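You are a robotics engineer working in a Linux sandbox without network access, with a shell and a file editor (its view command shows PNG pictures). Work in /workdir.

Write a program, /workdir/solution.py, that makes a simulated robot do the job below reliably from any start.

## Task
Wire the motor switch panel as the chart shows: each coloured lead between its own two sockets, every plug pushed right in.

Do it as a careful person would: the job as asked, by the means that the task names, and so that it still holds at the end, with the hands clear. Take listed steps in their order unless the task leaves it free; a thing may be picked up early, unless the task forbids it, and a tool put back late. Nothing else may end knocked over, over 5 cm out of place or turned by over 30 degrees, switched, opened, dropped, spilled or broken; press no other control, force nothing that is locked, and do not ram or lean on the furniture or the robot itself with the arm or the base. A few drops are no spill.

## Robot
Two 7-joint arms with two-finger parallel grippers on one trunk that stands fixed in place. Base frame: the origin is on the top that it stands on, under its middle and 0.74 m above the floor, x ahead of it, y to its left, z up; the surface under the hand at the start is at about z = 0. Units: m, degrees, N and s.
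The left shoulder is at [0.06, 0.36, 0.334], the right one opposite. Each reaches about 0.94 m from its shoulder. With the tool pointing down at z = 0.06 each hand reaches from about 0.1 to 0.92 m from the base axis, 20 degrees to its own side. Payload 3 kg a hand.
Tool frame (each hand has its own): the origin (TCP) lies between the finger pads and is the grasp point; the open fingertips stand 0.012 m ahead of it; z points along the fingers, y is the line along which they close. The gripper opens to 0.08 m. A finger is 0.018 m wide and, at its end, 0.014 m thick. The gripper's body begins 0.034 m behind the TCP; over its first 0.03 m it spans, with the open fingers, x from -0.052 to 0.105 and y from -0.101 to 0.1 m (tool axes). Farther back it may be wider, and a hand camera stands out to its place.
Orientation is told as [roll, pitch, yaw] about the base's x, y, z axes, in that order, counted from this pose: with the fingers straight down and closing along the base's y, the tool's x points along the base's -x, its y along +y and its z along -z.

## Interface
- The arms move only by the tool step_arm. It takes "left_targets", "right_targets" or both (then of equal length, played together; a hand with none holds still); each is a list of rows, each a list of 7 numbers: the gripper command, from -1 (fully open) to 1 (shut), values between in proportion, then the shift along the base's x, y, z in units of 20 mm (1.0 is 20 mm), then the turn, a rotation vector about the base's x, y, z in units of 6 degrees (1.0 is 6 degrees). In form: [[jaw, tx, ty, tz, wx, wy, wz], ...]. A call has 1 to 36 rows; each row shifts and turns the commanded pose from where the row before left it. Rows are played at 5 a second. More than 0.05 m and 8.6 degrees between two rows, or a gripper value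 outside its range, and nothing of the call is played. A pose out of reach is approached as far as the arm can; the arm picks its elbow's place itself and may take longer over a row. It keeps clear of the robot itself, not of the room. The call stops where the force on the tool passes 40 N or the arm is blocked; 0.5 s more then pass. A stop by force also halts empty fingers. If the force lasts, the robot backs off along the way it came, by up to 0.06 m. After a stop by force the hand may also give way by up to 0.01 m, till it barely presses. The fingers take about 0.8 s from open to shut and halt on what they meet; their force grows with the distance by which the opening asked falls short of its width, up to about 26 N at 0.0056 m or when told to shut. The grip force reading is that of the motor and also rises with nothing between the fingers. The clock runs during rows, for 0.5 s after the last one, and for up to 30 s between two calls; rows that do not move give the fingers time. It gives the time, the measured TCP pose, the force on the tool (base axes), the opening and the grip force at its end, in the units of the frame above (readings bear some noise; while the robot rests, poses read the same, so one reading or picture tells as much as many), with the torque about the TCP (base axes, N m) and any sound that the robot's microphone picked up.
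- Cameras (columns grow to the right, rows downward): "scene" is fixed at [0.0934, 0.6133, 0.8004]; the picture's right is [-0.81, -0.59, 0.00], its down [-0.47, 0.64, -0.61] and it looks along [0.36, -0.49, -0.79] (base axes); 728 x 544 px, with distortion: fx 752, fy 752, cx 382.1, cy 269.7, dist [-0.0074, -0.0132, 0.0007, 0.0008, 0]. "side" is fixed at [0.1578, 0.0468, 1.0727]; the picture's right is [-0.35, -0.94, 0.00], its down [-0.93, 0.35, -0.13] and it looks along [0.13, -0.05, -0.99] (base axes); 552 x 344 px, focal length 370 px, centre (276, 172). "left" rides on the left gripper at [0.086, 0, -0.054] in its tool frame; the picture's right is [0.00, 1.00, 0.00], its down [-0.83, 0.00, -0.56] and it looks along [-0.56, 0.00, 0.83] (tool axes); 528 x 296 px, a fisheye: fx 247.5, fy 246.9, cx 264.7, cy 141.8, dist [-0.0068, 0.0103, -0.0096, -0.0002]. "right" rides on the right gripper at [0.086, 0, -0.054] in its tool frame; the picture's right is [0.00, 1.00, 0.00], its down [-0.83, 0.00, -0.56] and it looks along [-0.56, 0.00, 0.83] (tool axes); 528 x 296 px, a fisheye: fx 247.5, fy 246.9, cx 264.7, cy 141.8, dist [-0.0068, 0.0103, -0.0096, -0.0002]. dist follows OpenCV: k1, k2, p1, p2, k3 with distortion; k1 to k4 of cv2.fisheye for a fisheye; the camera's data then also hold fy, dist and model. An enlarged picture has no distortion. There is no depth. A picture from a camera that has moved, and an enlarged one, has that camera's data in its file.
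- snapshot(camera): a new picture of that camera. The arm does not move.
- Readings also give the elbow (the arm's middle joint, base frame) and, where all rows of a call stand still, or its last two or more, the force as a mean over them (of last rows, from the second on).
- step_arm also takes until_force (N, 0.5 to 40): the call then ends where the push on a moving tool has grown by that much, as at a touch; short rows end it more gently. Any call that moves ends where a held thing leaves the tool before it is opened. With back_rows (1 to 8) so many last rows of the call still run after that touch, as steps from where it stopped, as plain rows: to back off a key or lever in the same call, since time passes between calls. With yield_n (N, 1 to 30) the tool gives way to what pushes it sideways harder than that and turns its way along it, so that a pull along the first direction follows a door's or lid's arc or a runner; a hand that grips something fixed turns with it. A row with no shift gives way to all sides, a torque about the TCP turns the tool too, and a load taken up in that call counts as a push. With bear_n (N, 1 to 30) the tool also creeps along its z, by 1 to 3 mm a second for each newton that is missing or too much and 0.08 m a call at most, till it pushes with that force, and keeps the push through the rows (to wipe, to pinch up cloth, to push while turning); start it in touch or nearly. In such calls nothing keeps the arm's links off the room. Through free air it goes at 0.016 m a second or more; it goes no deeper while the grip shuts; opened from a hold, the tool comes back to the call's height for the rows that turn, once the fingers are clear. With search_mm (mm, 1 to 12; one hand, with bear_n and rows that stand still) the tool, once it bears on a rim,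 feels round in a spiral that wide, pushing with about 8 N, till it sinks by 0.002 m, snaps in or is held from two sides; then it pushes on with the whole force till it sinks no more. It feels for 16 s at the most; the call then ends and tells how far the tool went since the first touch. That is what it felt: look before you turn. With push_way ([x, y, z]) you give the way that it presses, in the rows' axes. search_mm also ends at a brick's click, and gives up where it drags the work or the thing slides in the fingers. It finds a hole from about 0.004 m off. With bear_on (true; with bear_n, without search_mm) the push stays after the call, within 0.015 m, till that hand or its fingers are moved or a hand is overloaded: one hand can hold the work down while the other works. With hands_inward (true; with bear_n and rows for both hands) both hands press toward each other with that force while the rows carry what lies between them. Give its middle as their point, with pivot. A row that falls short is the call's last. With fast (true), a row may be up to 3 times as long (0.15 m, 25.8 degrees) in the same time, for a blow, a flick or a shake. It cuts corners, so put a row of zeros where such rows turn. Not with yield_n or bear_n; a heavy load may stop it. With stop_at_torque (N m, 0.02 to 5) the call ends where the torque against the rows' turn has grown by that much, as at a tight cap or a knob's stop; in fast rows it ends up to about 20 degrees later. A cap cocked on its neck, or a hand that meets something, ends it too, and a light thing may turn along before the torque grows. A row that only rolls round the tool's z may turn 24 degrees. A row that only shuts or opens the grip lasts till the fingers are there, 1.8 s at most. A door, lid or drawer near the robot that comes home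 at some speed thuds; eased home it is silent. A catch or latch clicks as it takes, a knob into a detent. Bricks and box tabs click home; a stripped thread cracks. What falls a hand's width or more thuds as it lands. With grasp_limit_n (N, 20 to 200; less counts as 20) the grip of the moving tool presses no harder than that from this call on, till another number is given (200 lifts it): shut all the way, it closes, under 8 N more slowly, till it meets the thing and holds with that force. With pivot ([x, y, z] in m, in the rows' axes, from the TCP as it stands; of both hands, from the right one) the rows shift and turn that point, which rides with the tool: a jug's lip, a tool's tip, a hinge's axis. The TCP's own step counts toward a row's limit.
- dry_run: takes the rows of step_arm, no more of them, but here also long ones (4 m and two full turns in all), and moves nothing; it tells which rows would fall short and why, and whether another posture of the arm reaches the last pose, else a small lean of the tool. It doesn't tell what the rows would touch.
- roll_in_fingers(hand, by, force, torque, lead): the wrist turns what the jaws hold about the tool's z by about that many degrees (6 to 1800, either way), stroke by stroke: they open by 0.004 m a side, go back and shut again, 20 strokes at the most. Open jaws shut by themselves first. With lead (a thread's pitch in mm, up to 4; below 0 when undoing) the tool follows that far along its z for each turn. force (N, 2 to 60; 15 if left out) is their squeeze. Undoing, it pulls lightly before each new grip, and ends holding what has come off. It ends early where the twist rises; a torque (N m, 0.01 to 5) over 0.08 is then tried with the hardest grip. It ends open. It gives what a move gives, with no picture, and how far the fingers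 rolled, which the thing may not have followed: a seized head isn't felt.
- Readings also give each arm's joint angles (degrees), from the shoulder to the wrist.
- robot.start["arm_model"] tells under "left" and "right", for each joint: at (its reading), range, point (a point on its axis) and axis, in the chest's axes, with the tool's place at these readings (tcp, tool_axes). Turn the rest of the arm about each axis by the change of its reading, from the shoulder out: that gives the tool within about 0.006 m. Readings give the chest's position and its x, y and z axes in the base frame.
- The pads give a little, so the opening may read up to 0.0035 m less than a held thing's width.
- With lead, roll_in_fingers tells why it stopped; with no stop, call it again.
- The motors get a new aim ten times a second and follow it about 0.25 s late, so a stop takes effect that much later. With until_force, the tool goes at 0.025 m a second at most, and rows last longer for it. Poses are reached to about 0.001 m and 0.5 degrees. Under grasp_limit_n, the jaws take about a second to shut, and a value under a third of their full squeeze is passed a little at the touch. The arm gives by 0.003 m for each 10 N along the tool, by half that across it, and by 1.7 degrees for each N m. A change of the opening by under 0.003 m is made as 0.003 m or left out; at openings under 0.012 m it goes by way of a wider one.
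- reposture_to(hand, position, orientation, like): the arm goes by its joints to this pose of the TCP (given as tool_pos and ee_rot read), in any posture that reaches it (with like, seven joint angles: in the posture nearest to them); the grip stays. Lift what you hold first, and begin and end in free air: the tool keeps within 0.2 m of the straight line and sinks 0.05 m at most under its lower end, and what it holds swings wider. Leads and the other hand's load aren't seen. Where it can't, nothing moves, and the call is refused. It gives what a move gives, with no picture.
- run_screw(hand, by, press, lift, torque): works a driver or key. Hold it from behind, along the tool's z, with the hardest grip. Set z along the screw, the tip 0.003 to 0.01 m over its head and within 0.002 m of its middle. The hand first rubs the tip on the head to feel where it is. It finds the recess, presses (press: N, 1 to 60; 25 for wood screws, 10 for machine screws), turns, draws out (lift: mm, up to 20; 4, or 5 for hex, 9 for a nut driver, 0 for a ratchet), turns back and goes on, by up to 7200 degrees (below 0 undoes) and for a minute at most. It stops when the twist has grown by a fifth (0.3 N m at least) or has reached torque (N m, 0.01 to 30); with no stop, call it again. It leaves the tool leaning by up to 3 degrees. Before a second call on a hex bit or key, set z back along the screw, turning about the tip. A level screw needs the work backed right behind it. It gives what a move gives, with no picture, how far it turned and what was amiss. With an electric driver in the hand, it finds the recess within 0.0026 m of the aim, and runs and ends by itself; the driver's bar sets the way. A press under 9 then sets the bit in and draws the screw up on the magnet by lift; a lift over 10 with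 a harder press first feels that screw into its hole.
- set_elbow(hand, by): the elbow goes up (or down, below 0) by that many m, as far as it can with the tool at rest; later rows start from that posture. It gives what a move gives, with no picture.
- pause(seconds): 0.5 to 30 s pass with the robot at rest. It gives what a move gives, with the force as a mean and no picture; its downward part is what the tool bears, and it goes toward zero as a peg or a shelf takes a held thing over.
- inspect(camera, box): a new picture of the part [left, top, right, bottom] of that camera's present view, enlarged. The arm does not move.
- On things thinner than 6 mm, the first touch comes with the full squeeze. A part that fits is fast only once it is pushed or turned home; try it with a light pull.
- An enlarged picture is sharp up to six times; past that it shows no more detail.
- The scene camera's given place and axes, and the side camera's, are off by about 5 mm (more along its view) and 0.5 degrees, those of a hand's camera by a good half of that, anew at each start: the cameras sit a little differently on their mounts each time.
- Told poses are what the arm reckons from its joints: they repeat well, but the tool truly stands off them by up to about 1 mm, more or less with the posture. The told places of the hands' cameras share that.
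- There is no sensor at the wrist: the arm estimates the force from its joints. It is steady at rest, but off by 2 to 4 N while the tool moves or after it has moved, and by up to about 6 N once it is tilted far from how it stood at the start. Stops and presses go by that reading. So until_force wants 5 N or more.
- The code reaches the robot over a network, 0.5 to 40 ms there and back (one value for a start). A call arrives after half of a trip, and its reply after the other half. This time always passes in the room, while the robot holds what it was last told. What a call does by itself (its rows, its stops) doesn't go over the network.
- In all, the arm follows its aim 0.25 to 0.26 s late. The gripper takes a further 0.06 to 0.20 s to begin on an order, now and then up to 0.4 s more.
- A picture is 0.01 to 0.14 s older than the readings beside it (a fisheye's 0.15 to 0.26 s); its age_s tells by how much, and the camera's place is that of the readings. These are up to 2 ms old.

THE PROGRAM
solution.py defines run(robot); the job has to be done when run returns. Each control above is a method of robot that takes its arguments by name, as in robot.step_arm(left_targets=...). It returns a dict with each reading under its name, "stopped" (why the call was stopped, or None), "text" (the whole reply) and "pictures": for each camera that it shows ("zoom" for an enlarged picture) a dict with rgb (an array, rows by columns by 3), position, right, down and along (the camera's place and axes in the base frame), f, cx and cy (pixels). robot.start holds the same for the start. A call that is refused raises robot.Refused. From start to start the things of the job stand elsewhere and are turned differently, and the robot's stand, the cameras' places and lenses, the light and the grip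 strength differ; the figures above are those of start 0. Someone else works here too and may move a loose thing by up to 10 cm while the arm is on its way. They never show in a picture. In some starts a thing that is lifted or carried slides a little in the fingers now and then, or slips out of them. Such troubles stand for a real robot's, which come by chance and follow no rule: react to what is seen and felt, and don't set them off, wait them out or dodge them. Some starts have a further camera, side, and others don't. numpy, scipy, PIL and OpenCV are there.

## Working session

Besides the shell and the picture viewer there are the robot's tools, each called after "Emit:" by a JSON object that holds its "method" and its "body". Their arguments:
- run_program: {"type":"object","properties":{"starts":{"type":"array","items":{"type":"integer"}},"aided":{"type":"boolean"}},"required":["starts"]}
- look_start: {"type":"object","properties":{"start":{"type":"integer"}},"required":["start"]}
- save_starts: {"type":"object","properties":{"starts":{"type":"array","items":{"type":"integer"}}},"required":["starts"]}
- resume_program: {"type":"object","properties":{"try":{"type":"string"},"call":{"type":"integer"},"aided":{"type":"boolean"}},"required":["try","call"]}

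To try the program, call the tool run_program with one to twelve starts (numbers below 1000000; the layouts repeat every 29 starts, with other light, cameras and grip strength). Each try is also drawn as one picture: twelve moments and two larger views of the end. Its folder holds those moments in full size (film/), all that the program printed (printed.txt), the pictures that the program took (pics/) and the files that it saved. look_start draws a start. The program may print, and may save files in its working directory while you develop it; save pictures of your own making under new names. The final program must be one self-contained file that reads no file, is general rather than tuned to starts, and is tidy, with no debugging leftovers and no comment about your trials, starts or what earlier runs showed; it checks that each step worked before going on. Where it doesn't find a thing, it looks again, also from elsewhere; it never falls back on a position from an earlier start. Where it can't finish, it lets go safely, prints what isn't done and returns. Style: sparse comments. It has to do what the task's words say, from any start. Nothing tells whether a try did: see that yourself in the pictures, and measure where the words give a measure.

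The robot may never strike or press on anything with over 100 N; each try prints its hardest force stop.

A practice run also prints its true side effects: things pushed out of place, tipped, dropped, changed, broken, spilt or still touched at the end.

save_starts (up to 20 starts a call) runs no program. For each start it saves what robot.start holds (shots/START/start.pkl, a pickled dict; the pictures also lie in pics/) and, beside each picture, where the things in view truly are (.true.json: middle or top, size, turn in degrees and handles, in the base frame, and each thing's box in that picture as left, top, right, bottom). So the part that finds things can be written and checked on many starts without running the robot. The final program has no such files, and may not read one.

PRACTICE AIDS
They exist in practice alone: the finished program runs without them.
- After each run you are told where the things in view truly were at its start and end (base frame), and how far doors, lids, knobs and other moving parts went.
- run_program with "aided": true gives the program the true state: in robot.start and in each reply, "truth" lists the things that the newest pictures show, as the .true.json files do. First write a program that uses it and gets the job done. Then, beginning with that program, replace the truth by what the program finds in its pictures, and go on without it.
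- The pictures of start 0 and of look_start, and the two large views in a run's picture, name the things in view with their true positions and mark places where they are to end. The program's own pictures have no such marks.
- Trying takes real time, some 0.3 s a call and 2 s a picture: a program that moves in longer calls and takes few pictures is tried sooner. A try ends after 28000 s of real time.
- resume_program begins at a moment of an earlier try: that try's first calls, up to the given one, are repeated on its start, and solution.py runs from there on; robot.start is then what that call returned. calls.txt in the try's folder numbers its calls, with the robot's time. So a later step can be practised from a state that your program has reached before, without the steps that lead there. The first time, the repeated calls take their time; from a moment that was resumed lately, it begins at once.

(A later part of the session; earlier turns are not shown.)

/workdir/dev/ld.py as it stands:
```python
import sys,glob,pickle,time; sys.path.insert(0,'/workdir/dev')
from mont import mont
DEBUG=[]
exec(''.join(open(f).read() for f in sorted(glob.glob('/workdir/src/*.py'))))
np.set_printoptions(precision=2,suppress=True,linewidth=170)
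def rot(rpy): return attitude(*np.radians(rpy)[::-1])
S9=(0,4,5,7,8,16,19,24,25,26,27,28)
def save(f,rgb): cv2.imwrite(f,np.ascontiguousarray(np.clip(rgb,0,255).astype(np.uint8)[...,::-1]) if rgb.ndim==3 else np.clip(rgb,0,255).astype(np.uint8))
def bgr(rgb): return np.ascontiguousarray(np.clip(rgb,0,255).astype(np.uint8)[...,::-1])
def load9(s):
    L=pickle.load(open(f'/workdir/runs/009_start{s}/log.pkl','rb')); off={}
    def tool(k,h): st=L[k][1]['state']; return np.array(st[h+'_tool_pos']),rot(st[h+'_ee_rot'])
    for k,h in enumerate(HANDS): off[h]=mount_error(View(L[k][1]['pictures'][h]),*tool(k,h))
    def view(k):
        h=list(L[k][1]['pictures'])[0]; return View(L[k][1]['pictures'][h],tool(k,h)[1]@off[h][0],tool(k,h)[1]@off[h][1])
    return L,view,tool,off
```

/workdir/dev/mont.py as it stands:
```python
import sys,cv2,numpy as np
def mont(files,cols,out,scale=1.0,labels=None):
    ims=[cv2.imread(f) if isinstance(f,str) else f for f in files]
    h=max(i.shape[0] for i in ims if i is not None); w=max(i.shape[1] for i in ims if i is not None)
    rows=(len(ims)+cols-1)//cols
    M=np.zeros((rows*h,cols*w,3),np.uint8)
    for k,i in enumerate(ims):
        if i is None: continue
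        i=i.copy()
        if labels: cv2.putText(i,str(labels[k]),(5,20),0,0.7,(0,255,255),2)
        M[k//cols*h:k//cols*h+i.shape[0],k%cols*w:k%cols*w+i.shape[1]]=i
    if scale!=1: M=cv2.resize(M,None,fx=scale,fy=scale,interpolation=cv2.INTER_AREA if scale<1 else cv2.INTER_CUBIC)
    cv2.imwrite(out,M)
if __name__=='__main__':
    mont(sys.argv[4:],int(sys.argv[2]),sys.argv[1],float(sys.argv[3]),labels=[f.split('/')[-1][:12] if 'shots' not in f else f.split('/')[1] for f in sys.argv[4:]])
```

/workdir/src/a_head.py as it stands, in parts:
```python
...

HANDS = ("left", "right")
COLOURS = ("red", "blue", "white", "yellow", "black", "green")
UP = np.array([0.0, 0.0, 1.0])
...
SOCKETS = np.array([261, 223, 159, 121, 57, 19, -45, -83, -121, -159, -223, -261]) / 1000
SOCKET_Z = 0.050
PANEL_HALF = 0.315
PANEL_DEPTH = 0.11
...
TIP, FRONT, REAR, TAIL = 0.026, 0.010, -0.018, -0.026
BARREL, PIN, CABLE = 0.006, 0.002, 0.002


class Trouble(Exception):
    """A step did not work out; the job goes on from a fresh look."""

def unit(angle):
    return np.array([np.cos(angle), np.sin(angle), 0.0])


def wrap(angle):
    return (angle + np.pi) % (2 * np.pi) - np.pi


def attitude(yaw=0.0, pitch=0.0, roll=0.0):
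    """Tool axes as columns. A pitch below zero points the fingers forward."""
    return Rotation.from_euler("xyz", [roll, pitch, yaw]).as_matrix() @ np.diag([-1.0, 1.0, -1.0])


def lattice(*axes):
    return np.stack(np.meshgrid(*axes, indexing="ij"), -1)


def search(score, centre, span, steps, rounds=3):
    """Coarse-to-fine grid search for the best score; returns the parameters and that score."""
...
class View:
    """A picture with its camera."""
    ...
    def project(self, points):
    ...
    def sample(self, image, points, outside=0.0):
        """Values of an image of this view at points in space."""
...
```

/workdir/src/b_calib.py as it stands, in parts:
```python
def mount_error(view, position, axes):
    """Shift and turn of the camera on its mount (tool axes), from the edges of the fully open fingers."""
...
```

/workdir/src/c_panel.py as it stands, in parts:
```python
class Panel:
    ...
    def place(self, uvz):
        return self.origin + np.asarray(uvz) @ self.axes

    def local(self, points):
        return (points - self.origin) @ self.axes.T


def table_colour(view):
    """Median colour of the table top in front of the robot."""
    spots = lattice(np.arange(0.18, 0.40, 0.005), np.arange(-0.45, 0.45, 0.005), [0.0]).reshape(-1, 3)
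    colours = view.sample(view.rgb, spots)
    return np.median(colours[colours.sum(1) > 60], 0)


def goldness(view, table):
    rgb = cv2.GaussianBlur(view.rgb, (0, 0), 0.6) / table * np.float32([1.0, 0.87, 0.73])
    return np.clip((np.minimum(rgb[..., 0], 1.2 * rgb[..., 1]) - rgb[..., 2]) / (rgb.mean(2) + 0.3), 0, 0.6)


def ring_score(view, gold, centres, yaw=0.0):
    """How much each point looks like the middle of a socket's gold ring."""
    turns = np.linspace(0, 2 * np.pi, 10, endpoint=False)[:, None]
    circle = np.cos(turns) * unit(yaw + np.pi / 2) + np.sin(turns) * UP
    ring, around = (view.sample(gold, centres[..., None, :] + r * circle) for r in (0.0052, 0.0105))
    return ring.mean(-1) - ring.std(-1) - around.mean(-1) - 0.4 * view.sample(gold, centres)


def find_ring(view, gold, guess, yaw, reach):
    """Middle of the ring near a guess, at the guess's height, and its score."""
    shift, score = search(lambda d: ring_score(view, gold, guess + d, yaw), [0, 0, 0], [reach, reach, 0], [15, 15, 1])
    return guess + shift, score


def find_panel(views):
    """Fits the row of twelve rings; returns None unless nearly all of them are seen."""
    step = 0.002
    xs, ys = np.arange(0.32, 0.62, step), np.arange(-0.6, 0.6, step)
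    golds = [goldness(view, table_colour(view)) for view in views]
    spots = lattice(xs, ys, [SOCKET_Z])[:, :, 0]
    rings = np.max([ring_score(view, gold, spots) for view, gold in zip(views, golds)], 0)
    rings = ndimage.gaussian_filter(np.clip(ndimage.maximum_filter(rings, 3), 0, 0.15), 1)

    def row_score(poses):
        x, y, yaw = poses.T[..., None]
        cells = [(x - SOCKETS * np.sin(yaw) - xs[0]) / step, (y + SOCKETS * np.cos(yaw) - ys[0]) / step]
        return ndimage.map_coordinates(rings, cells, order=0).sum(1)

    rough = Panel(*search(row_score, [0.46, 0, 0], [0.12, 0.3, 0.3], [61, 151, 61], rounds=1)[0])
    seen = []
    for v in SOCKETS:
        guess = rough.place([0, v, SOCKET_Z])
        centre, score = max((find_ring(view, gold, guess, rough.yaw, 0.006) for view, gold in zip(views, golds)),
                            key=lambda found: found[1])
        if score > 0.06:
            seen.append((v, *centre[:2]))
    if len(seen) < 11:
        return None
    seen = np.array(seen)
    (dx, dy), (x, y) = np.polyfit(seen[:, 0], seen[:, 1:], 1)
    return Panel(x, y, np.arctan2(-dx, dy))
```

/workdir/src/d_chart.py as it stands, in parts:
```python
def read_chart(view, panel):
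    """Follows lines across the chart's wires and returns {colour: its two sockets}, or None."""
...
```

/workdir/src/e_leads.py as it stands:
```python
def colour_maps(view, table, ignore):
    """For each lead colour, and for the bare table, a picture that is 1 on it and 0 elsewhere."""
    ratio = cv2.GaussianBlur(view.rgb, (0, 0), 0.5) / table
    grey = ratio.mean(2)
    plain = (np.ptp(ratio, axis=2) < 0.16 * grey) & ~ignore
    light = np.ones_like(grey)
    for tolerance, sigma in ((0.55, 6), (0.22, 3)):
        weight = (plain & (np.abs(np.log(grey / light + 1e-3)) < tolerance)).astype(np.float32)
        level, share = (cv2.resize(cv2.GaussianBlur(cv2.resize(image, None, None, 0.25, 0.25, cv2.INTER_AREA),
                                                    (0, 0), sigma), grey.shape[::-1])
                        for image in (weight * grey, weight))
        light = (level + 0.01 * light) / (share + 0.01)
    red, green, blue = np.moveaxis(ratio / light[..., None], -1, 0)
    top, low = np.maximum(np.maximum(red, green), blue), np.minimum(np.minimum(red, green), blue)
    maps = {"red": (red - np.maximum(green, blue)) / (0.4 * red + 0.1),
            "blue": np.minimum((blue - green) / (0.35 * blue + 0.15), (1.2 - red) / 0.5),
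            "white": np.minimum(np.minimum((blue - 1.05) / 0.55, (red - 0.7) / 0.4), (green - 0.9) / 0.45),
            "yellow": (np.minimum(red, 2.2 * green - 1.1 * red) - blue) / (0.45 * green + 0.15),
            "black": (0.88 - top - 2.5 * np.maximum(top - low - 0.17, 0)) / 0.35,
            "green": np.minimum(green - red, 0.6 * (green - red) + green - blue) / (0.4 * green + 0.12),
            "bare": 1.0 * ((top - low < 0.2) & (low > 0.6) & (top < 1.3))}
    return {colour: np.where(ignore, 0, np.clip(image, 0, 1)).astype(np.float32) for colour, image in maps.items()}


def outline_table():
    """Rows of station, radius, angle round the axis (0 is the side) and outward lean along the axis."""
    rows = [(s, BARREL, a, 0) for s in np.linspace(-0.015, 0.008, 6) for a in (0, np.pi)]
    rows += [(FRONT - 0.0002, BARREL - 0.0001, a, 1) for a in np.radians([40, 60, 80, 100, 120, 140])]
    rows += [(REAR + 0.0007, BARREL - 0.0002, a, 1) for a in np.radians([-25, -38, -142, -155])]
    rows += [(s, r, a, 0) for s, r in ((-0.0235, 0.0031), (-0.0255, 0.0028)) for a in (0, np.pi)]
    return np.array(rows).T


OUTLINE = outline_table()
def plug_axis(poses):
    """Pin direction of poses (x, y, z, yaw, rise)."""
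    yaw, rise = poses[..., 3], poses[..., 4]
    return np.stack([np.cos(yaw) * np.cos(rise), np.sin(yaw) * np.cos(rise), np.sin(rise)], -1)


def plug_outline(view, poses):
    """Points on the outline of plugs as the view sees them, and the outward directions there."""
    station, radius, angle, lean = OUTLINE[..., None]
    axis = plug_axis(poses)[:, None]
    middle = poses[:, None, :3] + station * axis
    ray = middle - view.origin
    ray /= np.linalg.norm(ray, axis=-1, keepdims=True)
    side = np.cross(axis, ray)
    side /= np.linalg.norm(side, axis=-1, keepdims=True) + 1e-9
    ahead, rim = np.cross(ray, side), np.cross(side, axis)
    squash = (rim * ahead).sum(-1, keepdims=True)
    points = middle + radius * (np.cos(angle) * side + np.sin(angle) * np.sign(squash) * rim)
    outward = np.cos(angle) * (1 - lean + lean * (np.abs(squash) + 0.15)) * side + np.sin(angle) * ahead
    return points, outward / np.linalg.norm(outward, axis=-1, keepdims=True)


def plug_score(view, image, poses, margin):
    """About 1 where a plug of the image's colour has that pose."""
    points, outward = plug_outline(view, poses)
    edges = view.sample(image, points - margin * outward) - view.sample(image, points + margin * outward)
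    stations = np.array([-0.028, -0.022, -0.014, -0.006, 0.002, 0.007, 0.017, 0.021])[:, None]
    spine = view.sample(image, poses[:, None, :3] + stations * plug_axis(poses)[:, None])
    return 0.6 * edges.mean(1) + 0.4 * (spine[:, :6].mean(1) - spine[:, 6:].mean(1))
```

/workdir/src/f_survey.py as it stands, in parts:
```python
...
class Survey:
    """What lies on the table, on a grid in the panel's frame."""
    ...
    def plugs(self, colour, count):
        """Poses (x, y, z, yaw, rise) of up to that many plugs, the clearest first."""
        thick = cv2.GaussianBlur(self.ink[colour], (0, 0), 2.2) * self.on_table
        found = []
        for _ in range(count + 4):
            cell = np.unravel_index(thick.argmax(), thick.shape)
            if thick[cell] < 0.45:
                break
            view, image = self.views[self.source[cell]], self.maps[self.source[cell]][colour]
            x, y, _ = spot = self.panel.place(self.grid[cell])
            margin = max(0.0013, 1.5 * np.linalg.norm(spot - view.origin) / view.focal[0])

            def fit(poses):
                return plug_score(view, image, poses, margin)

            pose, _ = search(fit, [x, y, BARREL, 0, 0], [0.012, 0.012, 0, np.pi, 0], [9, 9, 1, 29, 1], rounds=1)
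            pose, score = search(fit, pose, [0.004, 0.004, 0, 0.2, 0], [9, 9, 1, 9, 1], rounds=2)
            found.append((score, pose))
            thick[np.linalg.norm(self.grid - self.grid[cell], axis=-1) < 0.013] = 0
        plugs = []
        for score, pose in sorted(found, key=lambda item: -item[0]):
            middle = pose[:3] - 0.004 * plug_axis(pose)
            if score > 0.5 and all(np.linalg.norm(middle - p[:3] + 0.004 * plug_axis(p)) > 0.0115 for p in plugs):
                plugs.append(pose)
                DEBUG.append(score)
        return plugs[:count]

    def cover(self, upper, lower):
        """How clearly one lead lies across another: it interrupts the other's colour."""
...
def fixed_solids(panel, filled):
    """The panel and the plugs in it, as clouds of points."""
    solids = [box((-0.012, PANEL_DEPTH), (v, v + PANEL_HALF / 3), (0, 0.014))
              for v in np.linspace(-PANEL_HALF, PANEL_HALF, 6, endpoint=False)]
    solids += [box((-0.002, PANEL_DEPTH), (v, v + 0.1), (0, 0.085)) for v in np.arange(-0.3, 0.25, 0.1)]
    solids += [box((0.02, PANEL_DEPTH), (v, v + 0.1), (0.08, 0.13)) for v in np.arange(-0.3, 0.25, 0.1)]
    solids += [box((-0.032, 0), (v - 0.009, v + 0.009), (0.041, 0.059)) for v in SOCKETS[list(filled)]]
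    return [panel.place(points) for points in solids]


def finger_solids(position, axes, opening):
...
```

View /workdir/tmp/a.png

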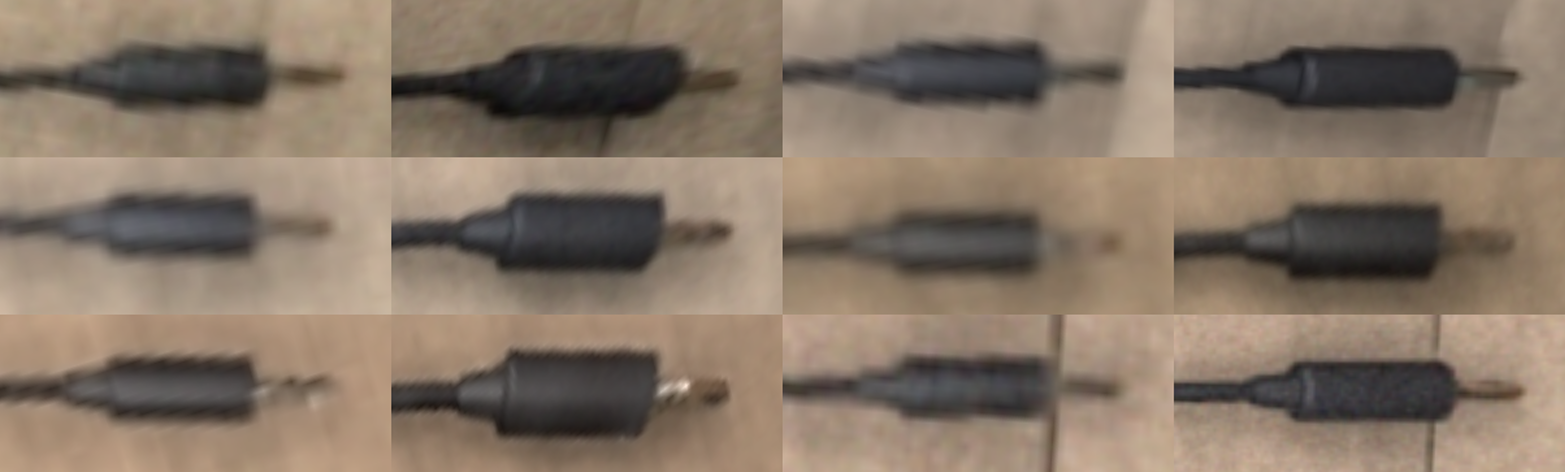

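```bash
cd /workdir; python3 - <<'E'
s=open('src/e_leads.py').read()
s=s.replace('''            "black": (0.88 - top - 2.5 * np.maximum(top - low - 0.17, 0)) / 0.35,
''','''            "black": (0.82 - red + np.minimum(blue - red, 0.15) - 5 * np.maximum(tint, 0)) / 0.5,
''')
s=s.replace('''    maps = {"red"''','''    tint = np.maximum(np.abs(green - 0.6 * red - 0.4 * blue) - 0.035, 0.4 * (top - low - 0.24))
    maps = {"red"''')
s=s.replace("np.radians([40, 60, 80, 100, 120, 140])","np.radians([35, 48, 60, 120, 132, 145])")
i=s.index("    stations = np.array([-0.028")
s=s[:i]+'''    axis = plug_axis(poses)[:, None]
    side = unit(poses[0, 3] + np.pi / 2) if np.ptp(poses[:, 3]) == 0 else None
'''
s=s[:i]+'''    axis = plug_axis(poses)[:, None]
    side = np.cross(UP, axis)

    def level(stations, offset=0.0):
        return view.sample(image, poses[:, None, :3] + np.array(stations)[:, None] * axis + offset * side)

    def thread(stations):
        return np.max([level(stations, offset) for offset in (-0.003, 0, 0.003)], 0).mean(1)

    body = level([-0.022, -0.014, -0.006, 0.002, 0.007]).mean(1)
    return 0.6 * edges.mean(1) + 0.25 * body + 0.15 * (thread([-0.033, -0.039]) - thread([0.031, 0.035]))


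'''
open('src/e_leads.py','w').write(s)
E
cat > dev/t_survey.py <<'E'
exec(open('dev/ld.py').read())
PAL=dict(red=(255,0,0),blue=(0,80,255),white=(255,255,255),yellow=(255,255,0),black=(255,0,255),green=(0,255,0))
ims=[];E=[];F=[]
for s in S9:
    L,view,tool,off=load9(s)
    P=find_panel([view(2),view(3)])
    S=Survey(P,[view(0),view(1)],fixed_solids(P,[])+finger_solids(*tool(0,'left'),0.08)+finger_solids(*tool(1,'right'),0.08)); t1=time.time()
    T=[t for k in (0,1,2,3) for t in L[k][1]['truth'] if 'plug' in t['name']]
    line=[]
    near=[Survey(P,[view(k)],fixed_solids(P,[])+finger_solids(*tool(k,h),0.024)) for k,h in((4,'left'),(6,'right'))]
    for c in COLOURS:
        DEBUG.clear(); pl=S.plugs(c,2); line.append(c[:3]+' '+' '.join(f'{d:.2f}' for d in DEBUG))
        for p in pl:
            tt=[t for t in T if c in t['name']]
            if tt:
                t=min(tt,key=lambda t:np.linalg.norm(t['centre']-p[:3])); e=(p[:3]-t['centre'])*1000; ey=np.degrees(wrap(p[3]-np.radians(t['yaw']+90)))
                if np.abs(e).max()>3.5 or abs(ey)>5: line.append(f'[ERR {e} {ey:.0f}]')
                else: E.append([*e[:2],ey,p[1]-(0.24 if p[1]>0 else -0.24)])
                for N in near:
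                    v=N.views[0]; uv=v.project(p[:3])
                    if abs(uv[0]-264)<130 and 40<uv[1]<160:
                        q,sc=search(lambda q:plug_score(v,N.maps[0][c],q,0.001),p,[.005,.005,0,.15,0],[11,11,1,9,1])
                        F.append([*((q[:2]-t['centre'][:2])*1000),np.degrees(wrap(q[3]-np.radians(t['yaw']+90))),sc,q[1]-v.origin[1],q[0]-v.origin[0]])
    cov={(a,b):S.cover(a,b) for a in COLOURS for b in COLOURS if a!=b}
    print(s,*line,{k:round(v,1) for k,v in cov.items() if v>0.3})
E=np.array(E); print(E.mean(0),E.std(0),np.polyfit(E[:,3],E[:,1],1))
F=np.array(F); print(len(F),F.mean(0),F.std(0),F.min(0),F.max(0),np.polyfit(F[:,4],F[:,1],1),np.polyfit(F[:,5],F[:,0],1))
E
python3 dev/t_survey.py
```

```text
0 red 0.88 0.88 0.70 0.61 blu 0.87 0.85 whi 1.00 0.99 yel 0.80 0.79 bla 0.96 0.95 gre 0.88 0.88 {}
4 red 0.90 0.88 0.67 0.65 blu 0.86 0.82 whi 0.99 0.98 yel 0.81 0.80 0.66 bla 0.94 0.94 gre 0.85 0.85 0.65 {('red', 'blue'): 1.5, ('blue', 'red'): 0.4, ('blue', 'black'): 0.6}
5 red 0.87 0.86 0.59 blu 0.88 0.84 whi 1.00 0.99 yel 0.83 0.82 0.66 bla 0.91 0.89 gre 0.86 0.84 {('green', 'blue'): 0.9}
7 red 0.90 0.85 0.59 blu 0.86 0.84 0.62 whi 0.99 0.97 yel 0.83 0.80 0.68 bla 0.94 0.93 gre 0.86 0.85 {('blue', 'black'): 1.3}
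8 red 0.90 0.88 blu 0.86 0.83 whi 0.99 0.98 yel 0.79 0.76 0.51 bla 0.92 0.92 gre 0.80 0.77 {('red', 'black'): 1.7}
16 red 0.84 0.84 0.68 blu 0.83 0.82 0.68 0.67 whi 0.99 0.99 0.59 yel 0.78 0.78 0.52 bla 0.81 0.80 gre 0.84 0.78 {('blue', 'black'): 1.2, ('green', 'blue'): 0.7, ('green', 'black'): 0.5}
19 red 0.91 0.91 0.71 blu 0.87 0.86 whi 0.99 0.99 yel 0.81 0.80 0.67 0.66 bla 0.92 0.91 gre 0.86 0.86 {}
24 red 0.84 0.84 0.56 blu 0.82 0.81 whi 0.97 0.96 yel 0.77 0.77 bla 0.86 0.83 gre 0.80 0.79 0.61 {}
25 red 0.90 0.88 0.71 blu 0.87 0.85 0.69 whi 0.99 0.97 0.58 yel 0.81 0.80 0.64 0.63 [ERR [-0.97 -3.71  0.  ] -0] bla 0.95 0.93 gre 0.84 0.83 {('blue', 'black'): 0.5}
26 red 0.88 0.84 0.58 blu 0.87 0.86 0.59 whi 0.97 0.93 yel 0.83 0.82 bla 0.95 0.94 gre 0.85 0.82 0.64 {('blue', 'black'): 1.2, ('black', 'blue'): 0.3}
27 red 0.89 0.88 blu 0.83 0.82 whi 0.96 0.96 yel 0.81 0.79 0.67 0.61 bla 0.92 0.91 gre 0.83 0.83 0.63 {('blue', 'black'): 0.6}
28 red 0.87 0.85 0.60 0.51 blu 0.85 0.85 0.69 whi 0.99 0.99 yel 0.81 0.78 bla 0.90 0.90 gre 0.87 0.86 {('blue', 'black'): 0.5}
[-0.18 -0.53 -0.1  -0.03] [0.99 1.05 0.89 0.11] [-0.68 -0.55]
48 [ 0.27 -0.02 -0.02  0.85 -0.01  0.08] [0.73 0.49 0.5  0.05 0.05 0.02] [-1.55 -1.2  -1.33  0.72 -0.09  0.03] [2.29 1.06 1.03 0.95 0.08 0.12] [-1.54 -0.04] [ 6.86 -0.28]
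```

```bash
cd /workdir; python3 - <<'E'
s=open('src/f_survey.py').read()
s=s.replace('''            middle = pose[:3] - 0.004 * plug_axis(pose)
            if score > 0.5 and all(np.linalg.norm(middle - p[:3] + 0.004 * plug_axis(p)) > 0.0115 for p in plugs):
                plugs.append(pose)
                DEBUG.append(score)
''','''            taken = [p[:3] + s * plug_axis(p) for p in plugs for s in np.arange(-0.04, 0.02, 0.004)]
            if score > 0.55 and all(np.linalg.norm(pose[:3] - 0.004 * plug_axis(pose) - t) > 0.009 for t in taken):
                plugs.append(pose)
''')
open('src/f_survey.py','w').write(s)
s=open('src/c_panel.py').read()
s=s.replace('''def find_ring(view, gold, guess, yaw, reach):
    """Middle of the ring near a guess, at the guess's height, and its score."""
    shift, score = search(lambda d: ring_score(view, gold, guess + d, yaw), [0, 0, 0], [reach, reach, 0], [15, 15, 1])
    return guess + shift, score
''','''def find_ring(view, gold, panel, v, reach):
    """Middle of the ring at v and its score; reach is how far to search along u, v and z."""
    spot, score = search(lambda uvz: ring_score(view, gold, panel.place(uvz), panel.yaw),
                         [0, v, SOCKET_Z], reach, np.where(reach, 17, 1))
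    return panel.place(spot), score
''')
s=s.replace('''        guess = rough.place([0, v, SOCKET_Z])
        centre, score = max((find_ring(view, gold, guess, rough.yaw, 0.006) for view, gold in zip(views, golds)),
''','''        centre, score = max((find_ring(view, gold, rough, v, [0.006, 0.006, 0]) for view, gold in zip(views, golds)),
''')
s=s.replace('''    def local(self, points):
        return (points - self.origin) @ self.axes.T
''','''    def local(self, points):
        return (points - self.origin) @ self.axes.T

    def pose(self, u, v, z, pitch=0.0):
        """A tool pose that faces the panel."""
        return np.r_[self.place([u, v, z]), self.yaw, pitch]
''')
open('src/c_panel.py','w').write(s)
s=open('src/e_leads.py').read()
s+='''def fit_held_plug(view, expected):
    """Pose of the plug between the pads, from an enlarged picture, and how well its outline shows."""
    ahead, side = unit(expected[3]), unit(expected[3] + np.pi / 2)
    ray = (expected[:3] - view.origin) / np.linalg.norm(expected[:3] - view.origin)
    basis = np.zeros((4, 5))
    basis[:3, :3], basis[3, 4] = [np.cross(ray, side), ray, side], 1
    weight = np.where(OUTLINE[0] > 0, 1.0, 1.5) * np.where((OUTLINE[3] == 0) & (OUTLINE[0] > -0.012), 0.3, 1.0)

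    def scorer(margin):
        image = np.log(cv2.GaussianBlur(view.rgb, (0, 0), 0.6 * margin * view.focal[0] / 0.1) + 12)

        def score(changes):
            poses = expected + changes @ basis
            points, outward = plug_outline(view, poses)
            step = view.sample(image, points - margin * outward) - view.sample(image, points + margin * outward)
            shift = poses[:, :3] - expected[:3]
            doubt = np.c_[shift @ ahead / 0.002, shift[:, 2] / 0.0015, changes[:, 3] / 0.08]
            return (np.tanh(np.linalg.norm(step, axis=-1) / 0.5) @ weight / weight.sum()
                    - 0.01 * np.log1p(doubt ** 2).sum(1))
        return score

    change, _ = search(scorer(0.0006), np.zeros(4), [0.007, 0.004, 0.0008, 0.4], [25, 7, 5, 25], rounds=1)
    change, score = search(scorer(0.0003), change, [0.0007, 0.003, 0.0005, 0.06], [9, 9, 7, 9], rounds=2)
    return expected + change @ basis, score


'''
open('src/e_leads.py','w').write(s)
E
cat > src/g_arms.py <<'E'
class Arms:
    """Moves the hands through poses (x, y, z, yaw, pitch) and takes their pictures."""

    def __init__(self, robot):
        self.robot, self.state = robot, robot.start
        self.opening = dict.fromkeys(HANDS, 0.08)
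        self.mount = dict.fromkeys(HANDS, np.zeros((2, 3)))
        self.aim, self.aim_axes = dict.fromkeys(HANDS, np.zeros(5)), {}
        for hand in HANDS:
            self.take_up(hand)

    def frame(self, hand):
        roll, pitch, yaw = np.radians(self.state[hand + "_ee_rot"])
        return np.array(self.state[hand + "_tool_pos"]), attitude(yaw, pitch, roll)

    def width(self, hand):
        return self.state[hand + "_gripper_width"]

    def take_up(self, hand):
        """Makes the measured pose the one that the next rows start from."""
        position, self.aim_axes[hand] = self.frame(hand)
        _, pitch, yaw = np.radians(self.state[hand + "_ee_rot"])
        self.aim[hand] = np.r_[position, self.aim[hand][3] + wrap(yaw - self.aim[hand][3]), pitch]

    def rows(self, paths, step, turn, settle=0):
        tracks = {}
        for hand, path in paths.items():
            pose, axes, jaw, track = self.aim[hand], self.aim_axes[hand], 1 - self.opening[hand] / 0.04, []
            for goal in path:
                change = goal - pose
                count = int(max(np.linalg.norm(change[:3]) / step, np.linalg.norm(change[3:]) / turn)) + 1
                for waypoint in np.linspace(pose, goal, count + 1)[1:]:
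                    turned = attitude(*waypoint[3:])
                    spin = Rotation.from_matrix(turned @ axes.T).as_rotvec(degrees=True)
                    track.append(np.r_[jaw, change[:3] / count / 0.02, spin / 6].tolist())
                    axes = turned
                pose = goal
            tracks[hand] = track, [jaw] + [0.0] * 6
        length = max(len(track) for track, _ in tracks.values()) + settle
        return {hand + "_targets": track + [rest] * (length - len(track)) for hand, (track, rest) in tracks.items()}

    def can_reach(self, paths):
        try:
            return "every row is in reach" in self.robot.dry_run(**self.rows(paths, 1.0, 1.5))["text"]
        except self.robot.Refused:
            return False

    def play(self, paths, step=0.045, settle=0, **options):
        """Returns why the motion was stopped, or None."""
        rows = self.rows(paths, step, 0.12, settle)
        for first in range(0, max(map(len, rows.values())), 36):
            self.state = self.robot.step_arm(**{key: track[first:first + 36] for key, track in rows.items()},
                                             **options)
            if self.state["stopped"]:
                for hand in paths:
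                    self.take_up(hand)
                return self.state["stopped"]
        for hand, path in paths.items():
            if len(path):
                self.aim[hand], self.aim_axes[hand] = path[-1], attitude(*path[-1][3:])
        return None

    def move(self, paths, **options):
        """A motion that is to meet nothing on its way."""
        stopped = self.play(paths, **options)
        if stopped:
            raise Trouble(f"a motion was stopped: {stopped}")
        for hand in paths:
            if np.linalg.norm(self.frame(hand)[0] - self.aim[hand][:3]) > 0.008:
                self.take_up(hand)
                raise Trouble(f"the {hand} hand fell short")

    def shifted(self, hand, shift):
        return self.aim[hand] + np.r_[shift, 0, 0]

    def grip(self, hand, opening):
        self.opening[hand] = opening
        self.play({hand: []}, settle=1)

    def view(self, hand, box=None):
        if box is None:
            picture = self.robot.snapshot(camera=hand)["pictures"][hand]
        else:
            picture = self.robot.inspect(camera=hand, box=box)["pictures"]["zoom"]
        return View(picture, *self.mount[hand] @ self.frame(hand)[1].T)

    def fingers(self, hand):
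        return finger_solids(*self.frame(hand), self.width(hand))


E
cat > src/h_job.py <<'E'
class Job:
    def __init__(self, robot):
        self.arms = Arms(robot)
        self.panel, self.wiring = None, None
        self.filled = {}
        self.table = {}
        self.misses = []

    # Looking

    def calibrate(self):
        arms, best = self.arms, dict.fromkeys(HANDS, (0.0,))
        for x, pitch in ((0.37, 0.25), (0.40, 0.55), (0.34, 0.0)):
            arms.move({hand: [np.array([x, side * 0.24, 0.27, 0, pitch])] for hand, side in SIDES.items()}, settle=2)
            for hand in HANDS:
                view = arms.view(hand)
                *error, quality = mount_error(view, *arms.frame(hand))
                best[hand] = max(best[hand], (quality, error), key=lambda item: item[0])
                self.table[hand] = table_colour(view)
            if min(item[0] for item in best.values()) > 0.5:
                arms.mount = {hand: np.array(best[hand][1]) for hand in HANDS}
                return
        raise Trouble("the hand cameras could not be calibrated")

    def locate_panel(self):
        views = []
        for x, y in ((0.35, 0.0), (0.33, 0.14), (0.33, -0.14), (0.42, 0.0)):
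            self.arms.move({hand: [np.array([x, y + side * 0.19, 0.17, 0, -0.14])] for hand, side in SIDES.items()},
                           settle=2)
            views += [self.arms.view(hand) for hand in HANDS]
            self.panel = find_panel(views)
            if self.panel:
                return
        raise Trouble("the panel's sockets were not found")

    def locate_chart(self):
        self.arms.opening = dict.fromkeys(HANDS, OPENING)
        for hand, u, v, z in (("right", -0.02, -0.06, 0.27), ("left", -0.02, 0.08, 0.27), ("right", 0.0, -0.2, 0.3),
                              ("left", 0.0, 0.2, 0.3), ("right", -0.08, 0.0, 0.32)):
            self.arms.move({hand: [self.panel.pose(u, v, z, -0.55)], other(hand): [self.aside(other(hand))]}, settle=2)
            self.wiring = read_chart(self.arms.view(hand), self.panel)
            if self.wiring:
                return
        raise Trouble("the chart could not be read")

    def aside(self, hand):
        return np.array([0.32, SIDES[hand] * 0.64, CARRY_Z, 0.0, 0.0])

    def look(self, hands):
        hidden = fixed_solids(self.panel, self.filled) + [s for hand in hands for s in self.arms.fingers(hand)]
        return Survey(self.panel, [self.arms.view(hand) for hand in hands], hidden)

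    def survey(self, attempt=0):
        """Looks down on the whole table with both hands; later attempts stand elsewhere."""
        du, spread, z = ((0, 0.25, 0.30), (0.07, 0.36, 0.30), (-0.02, 0.17, 0.34))[attempt % 3]
        u = max(-0.07, 0.35 - self.panel.origin[0]) + du
        paths = {}
        for hand, side in SIDES.items():
            paths[hand] = [self.panel.pose(u, side * spread, z, 0.42)]
            if self.arms.aim[hand][2] < 0.14:
                paths[hand].insert(0, self.arms.shifted(hand, (0.15 - self.arms.aim[hand][2]) * UP))
        self.arms.move(paths, settle=2)
        return self.look(HANDS)

    # Planning

    def free_sockets(self, colour):
        return [socket for socket in self.wiring[colour] if socket not in self.filled]

    def span(self, colour):
        return SOCKETS[self.wiring[colour]][::-1]

    def is_long(self, colour):
        return np.ptp(self.span(colour)) > 0.2

    def lane_cost(self, v):
        """How much a plug laid down at v would come to lie on leads that are already wired."""
        cost = 0.0
        for socket, colour in self.filled.items():
            low, high = (SOCKETS[socket],) * 2 if self.is_long(colour) else self.span(colour)
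            cost = max(cost, 1 - max(low - v, v - high, 0) / 0.045)
        return cost

    def blockers(self, survey, colour):
        """Loose leads where this one is to be laid, or on top of it."""
        low, high = self.span(colour)
        zone = survey.zone((-0.17, 0), (low - 0.035, high + 0.035))
        if not self.is_long(colour):
            lanes = [v + side * LEG_GAP for v in (low, high) for side in (-1, 1)]
            lane = min(lanes, key=lambda v: self.lane_cost(v) + 0.2 * (not low < v < high))
            zone |= survey.zone((-0.23, 0), (min(low, lane) - 0.03, max(high, lane) + 0.03))
        loose = [c for c in COLOURS if c != colour and len(self.free_sockets(c)) == 2]
        return [c for c in loose if (survey.lead(c) & zone).sum() > 12 or survey.cover(c, colour) > 1.0]

    def choose(self, survey):
        """The lead to take next, and whether it only has to be put out of the way."""
        todo = sorted((c for c in COLOURS if self.free_sockets(c)),
                      key=lambda c: (not self.is_long(c), np.abs(self.span(c)).max()))
        begun = [c for c in todo if len(self.free_sockets(c)) == 1]
        if begun:
            return begun[0], False
        for i, colour in enumerate(todo):
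            low, high = self.span(colour)
            waits = any(self.is_long(c) or (self.span(c)[0] < high and self.span(c)[1] > low) for c in todo[:i])
            if not waits and not self.blockers(survey, colour):
                return colour, False
        blockers = self.blockers(survey, todo[0])
        return min(blockers, key=lambda b: sum(survey.cover(c, b) for c in blockers if c != b)), True

    def hand_is_clear(self, pose):
        """Whether the gripper's body stays off the table, the panel and the plugs in it."""
        body = lattice(np.linspace(-BODY_FRONT, 0.105, 12), np.linspace(-0.1, 0.1, 21), [-0.034, -0.064])
        u, v, z = self.panel.local(pose[:3] + body.reshape(-1, 3) @ attitude(*pose[3:]).T).T
        height = np.where((u > -0.003) & (u < PANEL_DEPTH) & (np.abs(v) < 0.3), 0.085, 0.016)
        for socket in self.filled:
            height[(u > -0.038) & (u < 0) & (np.abs(v - SOCKETS[socket]) < 0.012)] = 0.057
        return bool((z > height).all())

    def crowding(self, survey, colour, plug):
        """Area (mm2) of other things where the fingers are to come down."""
        spots = lattice(GRIP_AT + np.linspace(-0.011, 0.011, 12), np.arange(-0.025, 0.026, 0.002)).reshape(-1, 2)
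        points = plug[:3] + spots @ [unit(plug[3]), unit(plug[3] + np.pi / 2)]
        ink = [survey.at(survey.ink[c] * survey.lead(c), points) * (c != colour or np.abs(spots[:, 1]) > 0.012)
               for c in COLOURS]
        return 4 * np.max(ink, 0).sum()

    def grasp_pose(self, plug, pitch):
        z = GRIP_Z + 0.007 * abs(pitch)
        return np.r_[plug[:2] + (GRIP_AT + (z - BARREL) * np.tan(pitch)) * unit(plug[3])[:2], z, plug[3], pitch]

    def look_pose(self, grasp):
        return np.r_[grasp[:2] - 0.01 * unit(grasp[3])[:2], 0.105, grasp[3], 0.0]

    def carry_path(self, colour, grasp, goal):
        """From a grasp to a goal. A loose lead is lifted clear and laid down backwards, so that it lies flat."""
        def at(u, v, z):
            return self.panel.pose(u, v, z, grasp[4])

        (u0, v0, _), (u1, v1, z1) = self.panel.local(np.array([grasp[:3], goal[:3]]))
        if self.is_long(colour) or len(self.free_sockets(colour)) == 1:
            return [np.r_[grasp[:2], 0.05, grasp[3:]], at(min(u0, -0.065), v0, 0.085), at(-0.065, v1, 0.085), goal]
        land = min(u1, LANDING_U) if abs(v1) < PANEL_HALF else u1
        path = [np.r_[grasp[:2], 0.2, grasp[3:]], at(max(u0, -0.07), v0, CARRY_Z)]
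        if max(u0, land + 0.06) > -0.02:
            path += [at(-0.04, v0, CARRY_Z), at(-0.04, v1, CARRY_Z)]
        return path + [at(land + 0.06, v1, CARRY_Z), at(land + 0.06, v1, 0.255), at(land - 0.06, v1, 0.16),
                       at(land - 0.03, v1, 0.08), goal]

    def parking_spots(self, survey, colour, side):
        free = np.maximum(survey.bare, ndimage.binary_dilation(survey.lead(colour), iterations=3))
        for u in (-0.1, -0.04, 0.03, 0.1):
            for v in np.r_[np.arange(0.38, 0.66, 0.03), -np.arange(0.38, 0.66, 0.03)]:
                vs = sorted((v - side * 0.045, v + side * (LEG_GAP + 0.045)))
                if 0.355 < np.abs(vs).min() and np.abs(vs).max() < survey.VS[-1]:
                    if free[survey.zone((u - 0.18, u + 0.04), vs)].mean() > 0.985:
                        yield u, v

    def goals(self, survey, colour, plug, park):
        """Where this plug may go, as (cost, u, v, socket)."""
        u, v, _ = self.panel.local(plug[:3])
        mass = self.panel.place(survey.grid[survey.lead(colour)]) - plug[:3]
        side = 1 if (mass @ unit(plug[3] + np.pi / 2)).sum() > 0 else -1
        if park:
            spots = sorted((abs(b - v) + 2 * abs(a + 0.04), a, b, None) for a, b in self.parking_spots(survey, colour, side))
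            return spots[:3] + [spot for spot in spots[3:] if spot[2] * spots[0][2] < 0][:2]
        goals, sockets = [], self.free_sockets(colour)
        for socket in sockets:
            crossed = len(sockets) == 2 and side * (SOCKETS[sockets].mean() - SOCKETS[socket]) < 0
            if self.is_long(colour):
                cost = 20 * crossed + abs(SOCKETS[socket] - v)
            else:
                cost = 0.8 * crossed + 4 * self.lane_cost(SOCKETS[socket] + side * LEG_GAP)
            goals.append((cost, -TIP - STANDOFF, SOCKETS[socket], socket))
        return goals

    def plan(self, survey, colour, park):
        """The cheapest way to move a plug of this lead that the arms can reach."""
        options = []
        for plug in survey.plugs(colour, len(self.free_sockets(colour))):
            base = self.crowding(survey, colour, plug) / 25
            base += 3 * sum(np.linalg.norm(plug[:2] - miss) < 0.015 for miss in self.misses)
            for cost, u, v, socket in self.goals(survey, colour, plug, park):
                for pitch, extra in ((0.0, 0.0), (-0.2, 1.0), (0.2, 4.0 if socket is not None else 1.5)):
                    for turns in {0, -int(np.sign(plug[3])) * int(abs(wrap(plug[3])) > 1.5)}:
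                        grasp = self.grasp_pose(np.r_[plug[:3], wrap(plug[3]) + 2 * np.pi * turns], pitch)
                        goal = self.grasp_pose(self.panel.pose(u, v, BARREL), pitch)
                        goal[2] += 0.001 if park else SOCKET_Z - BARREL - LOOK_LOW
                        if self.hand_is_clear(grasp) and (not park or self.hand_is_clear(goal)):
                            for hand, side in SIDES.items():
                                far = max(0.0, -side * grasp[1], -side * goal[1])
                                options.append((base + cost + extra + far + abs(turns), hand, plug, grasp, goal, socket))
        for _, hand, plug, grasp, goal, socket in sorted(options, key=lambda option: option[0])[:40]:
            above = self.look_pose(grasp)
            path = [above + [0, 0, 0.08, 0, 0], above, grasp] + self.carry_path(colour, grasp, goal)
            if self.arms.can_reach({hand: path, other(hand): [self.aside(other(hand))]}):
                return hand, plug, grasp, goal, socket
        raise Trouble(f"no plug of the {colour} lead is in sight and in reach")

    # Handling

    def pick(self, hand, colour, grasp):
        """Looks again from close by, then takes the plug. Returns its place in tool axes."""
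        arms, above = self.arms, self.look_pose(grasp)
        arms.move({hand: [above + [0, 0, 0.08, 0, 0], above], other(hand): [self.aside(other(hand))]}, settle=2)
        near = self.look([hand])
        plugs = [p for p in near.plugs(colour, 3)
                 if np.linalg.norm(p[:2] - grasp[:2]) < 0.02 and abs(wrap(p[3] - grasp[3])) < 0.35]
        if not plugs:
            raise Trouble(f"the {colour} plug is no longer where it was")
        plug = min(plugs, key=lambda p: np.linalg.norm(p[:2] - grasp[:2]))
        plug[3] = grasp[3] + wrap(plug[3] - grasp[3])
        grasp = self.grasp_pose(plug, grasp[4])
        arms.move({hand: [grasp + [0, 0, 0.05, 0, 0], grasp + [0, 0, 0.017, 0, 0]]}, step=0.025)
        error = arms.aim[hand][:3] - arms.frame(hand)[0]
        arms.play({hand: [grasp + np.r_[error, 0, 0]]}, step=0.005, until_force=10)
        if arms.frame(hand)[0][2] > grasp[2] + 0.003:
            raise Trouble(f"the fingers met something beside the {colour} plug")
        arms.grip(hand, 0.0)
        self.check_grip(hand, colour)
        position, axes = arms.frame(hand)
        return np.array([0.0, 0.0, 0.0]) + [1, 0, 1] * ((plug[:3] - position) @ axes)

    def check_grip(self, hand, colour):
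        if not 0.009 < self.arms.width(hand) < 0.013:
            raise Trouble(f"the {colour} plug is not between the pads")

    def let_go(self, hand):
        self.arms.grip(hand, OPENING)
        self.arms.move({hand: [self.arms.shifted(hand, 0.03 * UP)]}, step=0.015)

    def push(self, hand, distance, force):
        """Pushes the held plug towards the panel; returns whether it was heard to snap home."""
        goal = self.arms.shifted(hand, distance * self.panel.inward)
        self.arms.play({hand: [goal]}, step=0.004, settle=1, until_force=force)
        return "snap" in str(self.arms.state.get("heard"))

    def line_up(self, hand, colour, socket, held):
        """Measures plug and ring in one picture and brings the pin before the hole.
        Returns the plug's middle and the pin's tip in tool axes."""
        arms, panel = self.arms, self.panel
        view = arms.view(hand, HELD_BOX)
        position, axes = arms.frame(hand)
        direction = axes @ held[1]
        plug, quality = fit_held_plug(view, np.r_[position + axes @ held[0], np.arctan2(direction[1], direction[0]),
                                                  np.arcsin(direction[2])])
        ring, clarity = find_ring(view, goldness(view, self.table[hand]), panel, SOCKETS[socket], [0, 0.005, 0.005])
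        NOTE('fit', hand=hand, colour=colour, socket=socket, plug=plug, quality=quality, ring=ring, clarity=clarity, held=held, frame=(position, axes))
        held = np.array([plug[:3] - position, plug_axis(plug)]) @ axes
        pitch = np.clip(arms.aim[hand][4] + plug[4], -0.4, 0.07)
        if quality < 0.25 or clarity < 0.05 or abs(arms.aim[hand][4] + plug[4] - pitch) > 0.15:
            raise Trouble(f"the {colour} plug cannot be lined up with its socket")
        tip = held[0] + TIP * held[1]
        target = ring - 0.004 * panel.inward
        goal = np.r_[target - attitude(panel.yaw, pitch) @ tip, panel.yaw, pitch]
        arms.move({hand: [goal]}, step=0.01, settle=1)
        position, axes = arms.frame(hand)
        error = target - position - axes @ tip
        if np.linalg.norm(error - (error @ panel.inward) * panel.inward) > 0.0004:
            arms.move({hand: [arms.shifted(hand, error)]})
        return held

    def insert(self, hand, colour, socket, held):
        arms, panel, start = self.arms, self.panel, self.arms.aim[hand]

        def depth():
            position, axes = arms.frame(hand)
            return panel.local(position + axes @ (held[0] + TIP * held[1]))[0]

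        for attempt in range(3):
            self.check_grip(hand, colour)
            held = self.line_up(hand, colour, socket, held)
            snapped = self.push(hand, 0.014, 13)
            NOTE('enter', depth=depth())
            if depth() < 0.004 and attempt:
                arms.play({hand: []}, settle=5, bear_n=14, search_mm=4, push_way=panel.inward.tolist())
                arms.take_up(hand)
                NOTE('search', depth=depth())
            if depth() >= 0.004:
                for excess in (0.010, 0.015):
                    if not snapped:
                        lead = (arms.aim[hand][:3] - arms.frame(hand)[0]) @ panel.inward
                        snapped = self.push(hand, TIP - FRONT + excess - depth() - lead, 38)
                        NOTE('push', depth=depth(), snapped=snapped)
                lead = (arms.aim[hand][:3] - arms.frame(hand)[0]) @ panel.inward
                arms.play({hand: [arms.shifted(hand, -max(lead - 0.001, 0) * panel.inward)]}, step=0.005)
                if snapped:
                    self.filled[socket] = colour
                    return
            arms.move({hand: [arms.shifted(hand, -(depth() + 0.008) * panel.inward)]}, step=0.006)
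            arms.move({hand: [start]}, step=0.01, settle=2)
        raise Trouble(f"the {colour} plug did not go home")

    def recover(self):
        """Sets down whatever is held, in front of the panel, and lifts the hands."""
        arms = self.arms
        for hand in HANDS:
            arms.take_up(hand)
            if arms.opening[hand] == 0 and arms.width(hand) > 0.002 and arms.aim[hand][2] > 0.02:
                u, v, z = self.panel.local(arms.aim[hand][:3])
                pitch, u = arms.aim[hand][4], min(u, -0.1)
                arms.play({hand: [self.panel.pose(u, v, z, pitch), self.panel.pose(u, v, 0.035, pitch)]}, step=0.02)
                arms.play({hand: [self.panel.pose(u, v, GRIP_Z + 0.003, pitch)]}, step=0.005, until_force=8)
            arms.grip(hand, OPENING)
            if arms.aim[hand][2] < 0.1:
                arms.play({hand: [arms.shifted(hand, 0.04 * UP)]}, step=0.015)

    def move_one_plug(self, survey):
        colour, park = self.choose(survey)
        hand, plug, grasp, goal, socket = self.plan(survey, colour, park)
        NOTE('plan', colour=colour, park=park, hand=hand, plug=plug, grasp=grasp, goal=goal, socket=socket)
        self.misses.append(plug[:2])
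        middle = self.pick(hand, colour, grasp)
        held = np.array([middle, unit(self.arms.aim[hand][3]) @ self.arms.frame(hand)[1]])
        path = self.carry_path(colour, self.arms.aim[hand], goal)
        self.arms.move({hand: path}, step=0.025, settle=0 if park else 2)
        self.check_grip(hand, colour)
        if not park:
            self.insert(hand, colour, socket, held)
        self.let_go(hand)
        self.misses.pop()

    def work(self):
        self.calibrate()
        self.locate_panel()
        self.locate_chart()
        failures = 0
        for _ in range(60):
            if len(self.filled) == len(SOCKETS) or failures > 8:
                break
            try:
                self.move_one_plug(self.survey(failures))
                failures = 0
            except Trouble as trouble:
                print("Trying again:", trouble)
                NOTE('trouble', text=str(trouble))
                failures += 1
                self.recover()
        self.survey()


def run(robot):
    job = Job(robot)
    try:
        job.work()
    except Trouble as trouble:
        print("Giving up:", trouble)
    print(len(job.filled), "plugs in")
E
python3 - <<'E'
s=open('/workdir/src/a_head.py').read()
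s=s.replace('''HANDS = ("left", "right")
''','''SIDES = {"left": 1, "right": -1}
HANDS = tuple(SIDES)
''')
s=s.replace('''BARREL, PIN, CABLE = 0.006, 0.002, 0.002
''','''BARREL = 0.006
LEG_GAP = 0.05

OPENING = 0.020
GRIP_AT, GRIP_Z = -0.005, 0.0132
BODY_FRONT = 0.04
CARRY_Z = 0.33
LANDING_U = -0.085
STANDOFF, LOOK_LOW = 0.010, 0.010
HELD_BOX = [200, 218, 328, 282]
''')
s=s.replace('''def unit(angle):''','''def other(hand):
    return HANDS[1 - HANDS.index(hand)]


def unit(angle):''')
open('/workdir/src/a_head.py','w').write(s)
E
cat > dev/shim.py <<'E'


# ---- dev shim
import pickle as _pk, time as _tm, traceback as _tb
_LOG=[]
def NOTE(tag,**k): _LOG.append(('note',tag,k))
class _Proxy:
    def __init__(s,r): s._r=r; s.start=r.start; s.Refused=r.Refused; s.n=0; s.t=0
    def __getattr__(s,name):
        f=getattr(s._r,name)
        def g(**k):
            r=f(**k); s.n+=1; d=dict(r); d['n']=s.n
            if 'pictures' in d:
                d['pictures']={c:{**{a:b for a,b in p.items() if a!='rgb'},'jpg':cv2.imencode('.jpg',p['rgb'],[cv2.IMWRITE_JPEG_QUALITY,97])[1]} for c,p in d['pictures'].items()}
            _LOG.append((name,k,d)); return r
        return g
_run=run
_init=Job.__init__
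def _keep(s,r): _init(s,r); globals()['_JOB']=s
Job.__init__=_keep
def run(robot):
    try: _run(_Proxy(robot))
    except Exception: print(_tb.format_exc()[-1500:])
    j=_JOB; _LOG.append(('job',0,dict(mount=j.arms.mount,panel=j.panel and (*j.panel.origin[:2],j.panel.yaw),table=j.table,filled=j.filled,wiring=j.wiring)))
    _pk.dump(_LOG,open('log.pkl','wb'))
E
cat > dev/build.sh <<'E'
#!/bin/bash
cd /workdir; cat src/*.py dev/shim.py $@ > solution.py; python3 -c "import ast;ast.parse(open('solution.py').read())" && wc -l solution.py
E
chmod +x dev/build.sh; dev/build.sh
```

```text
920 solution.py
```

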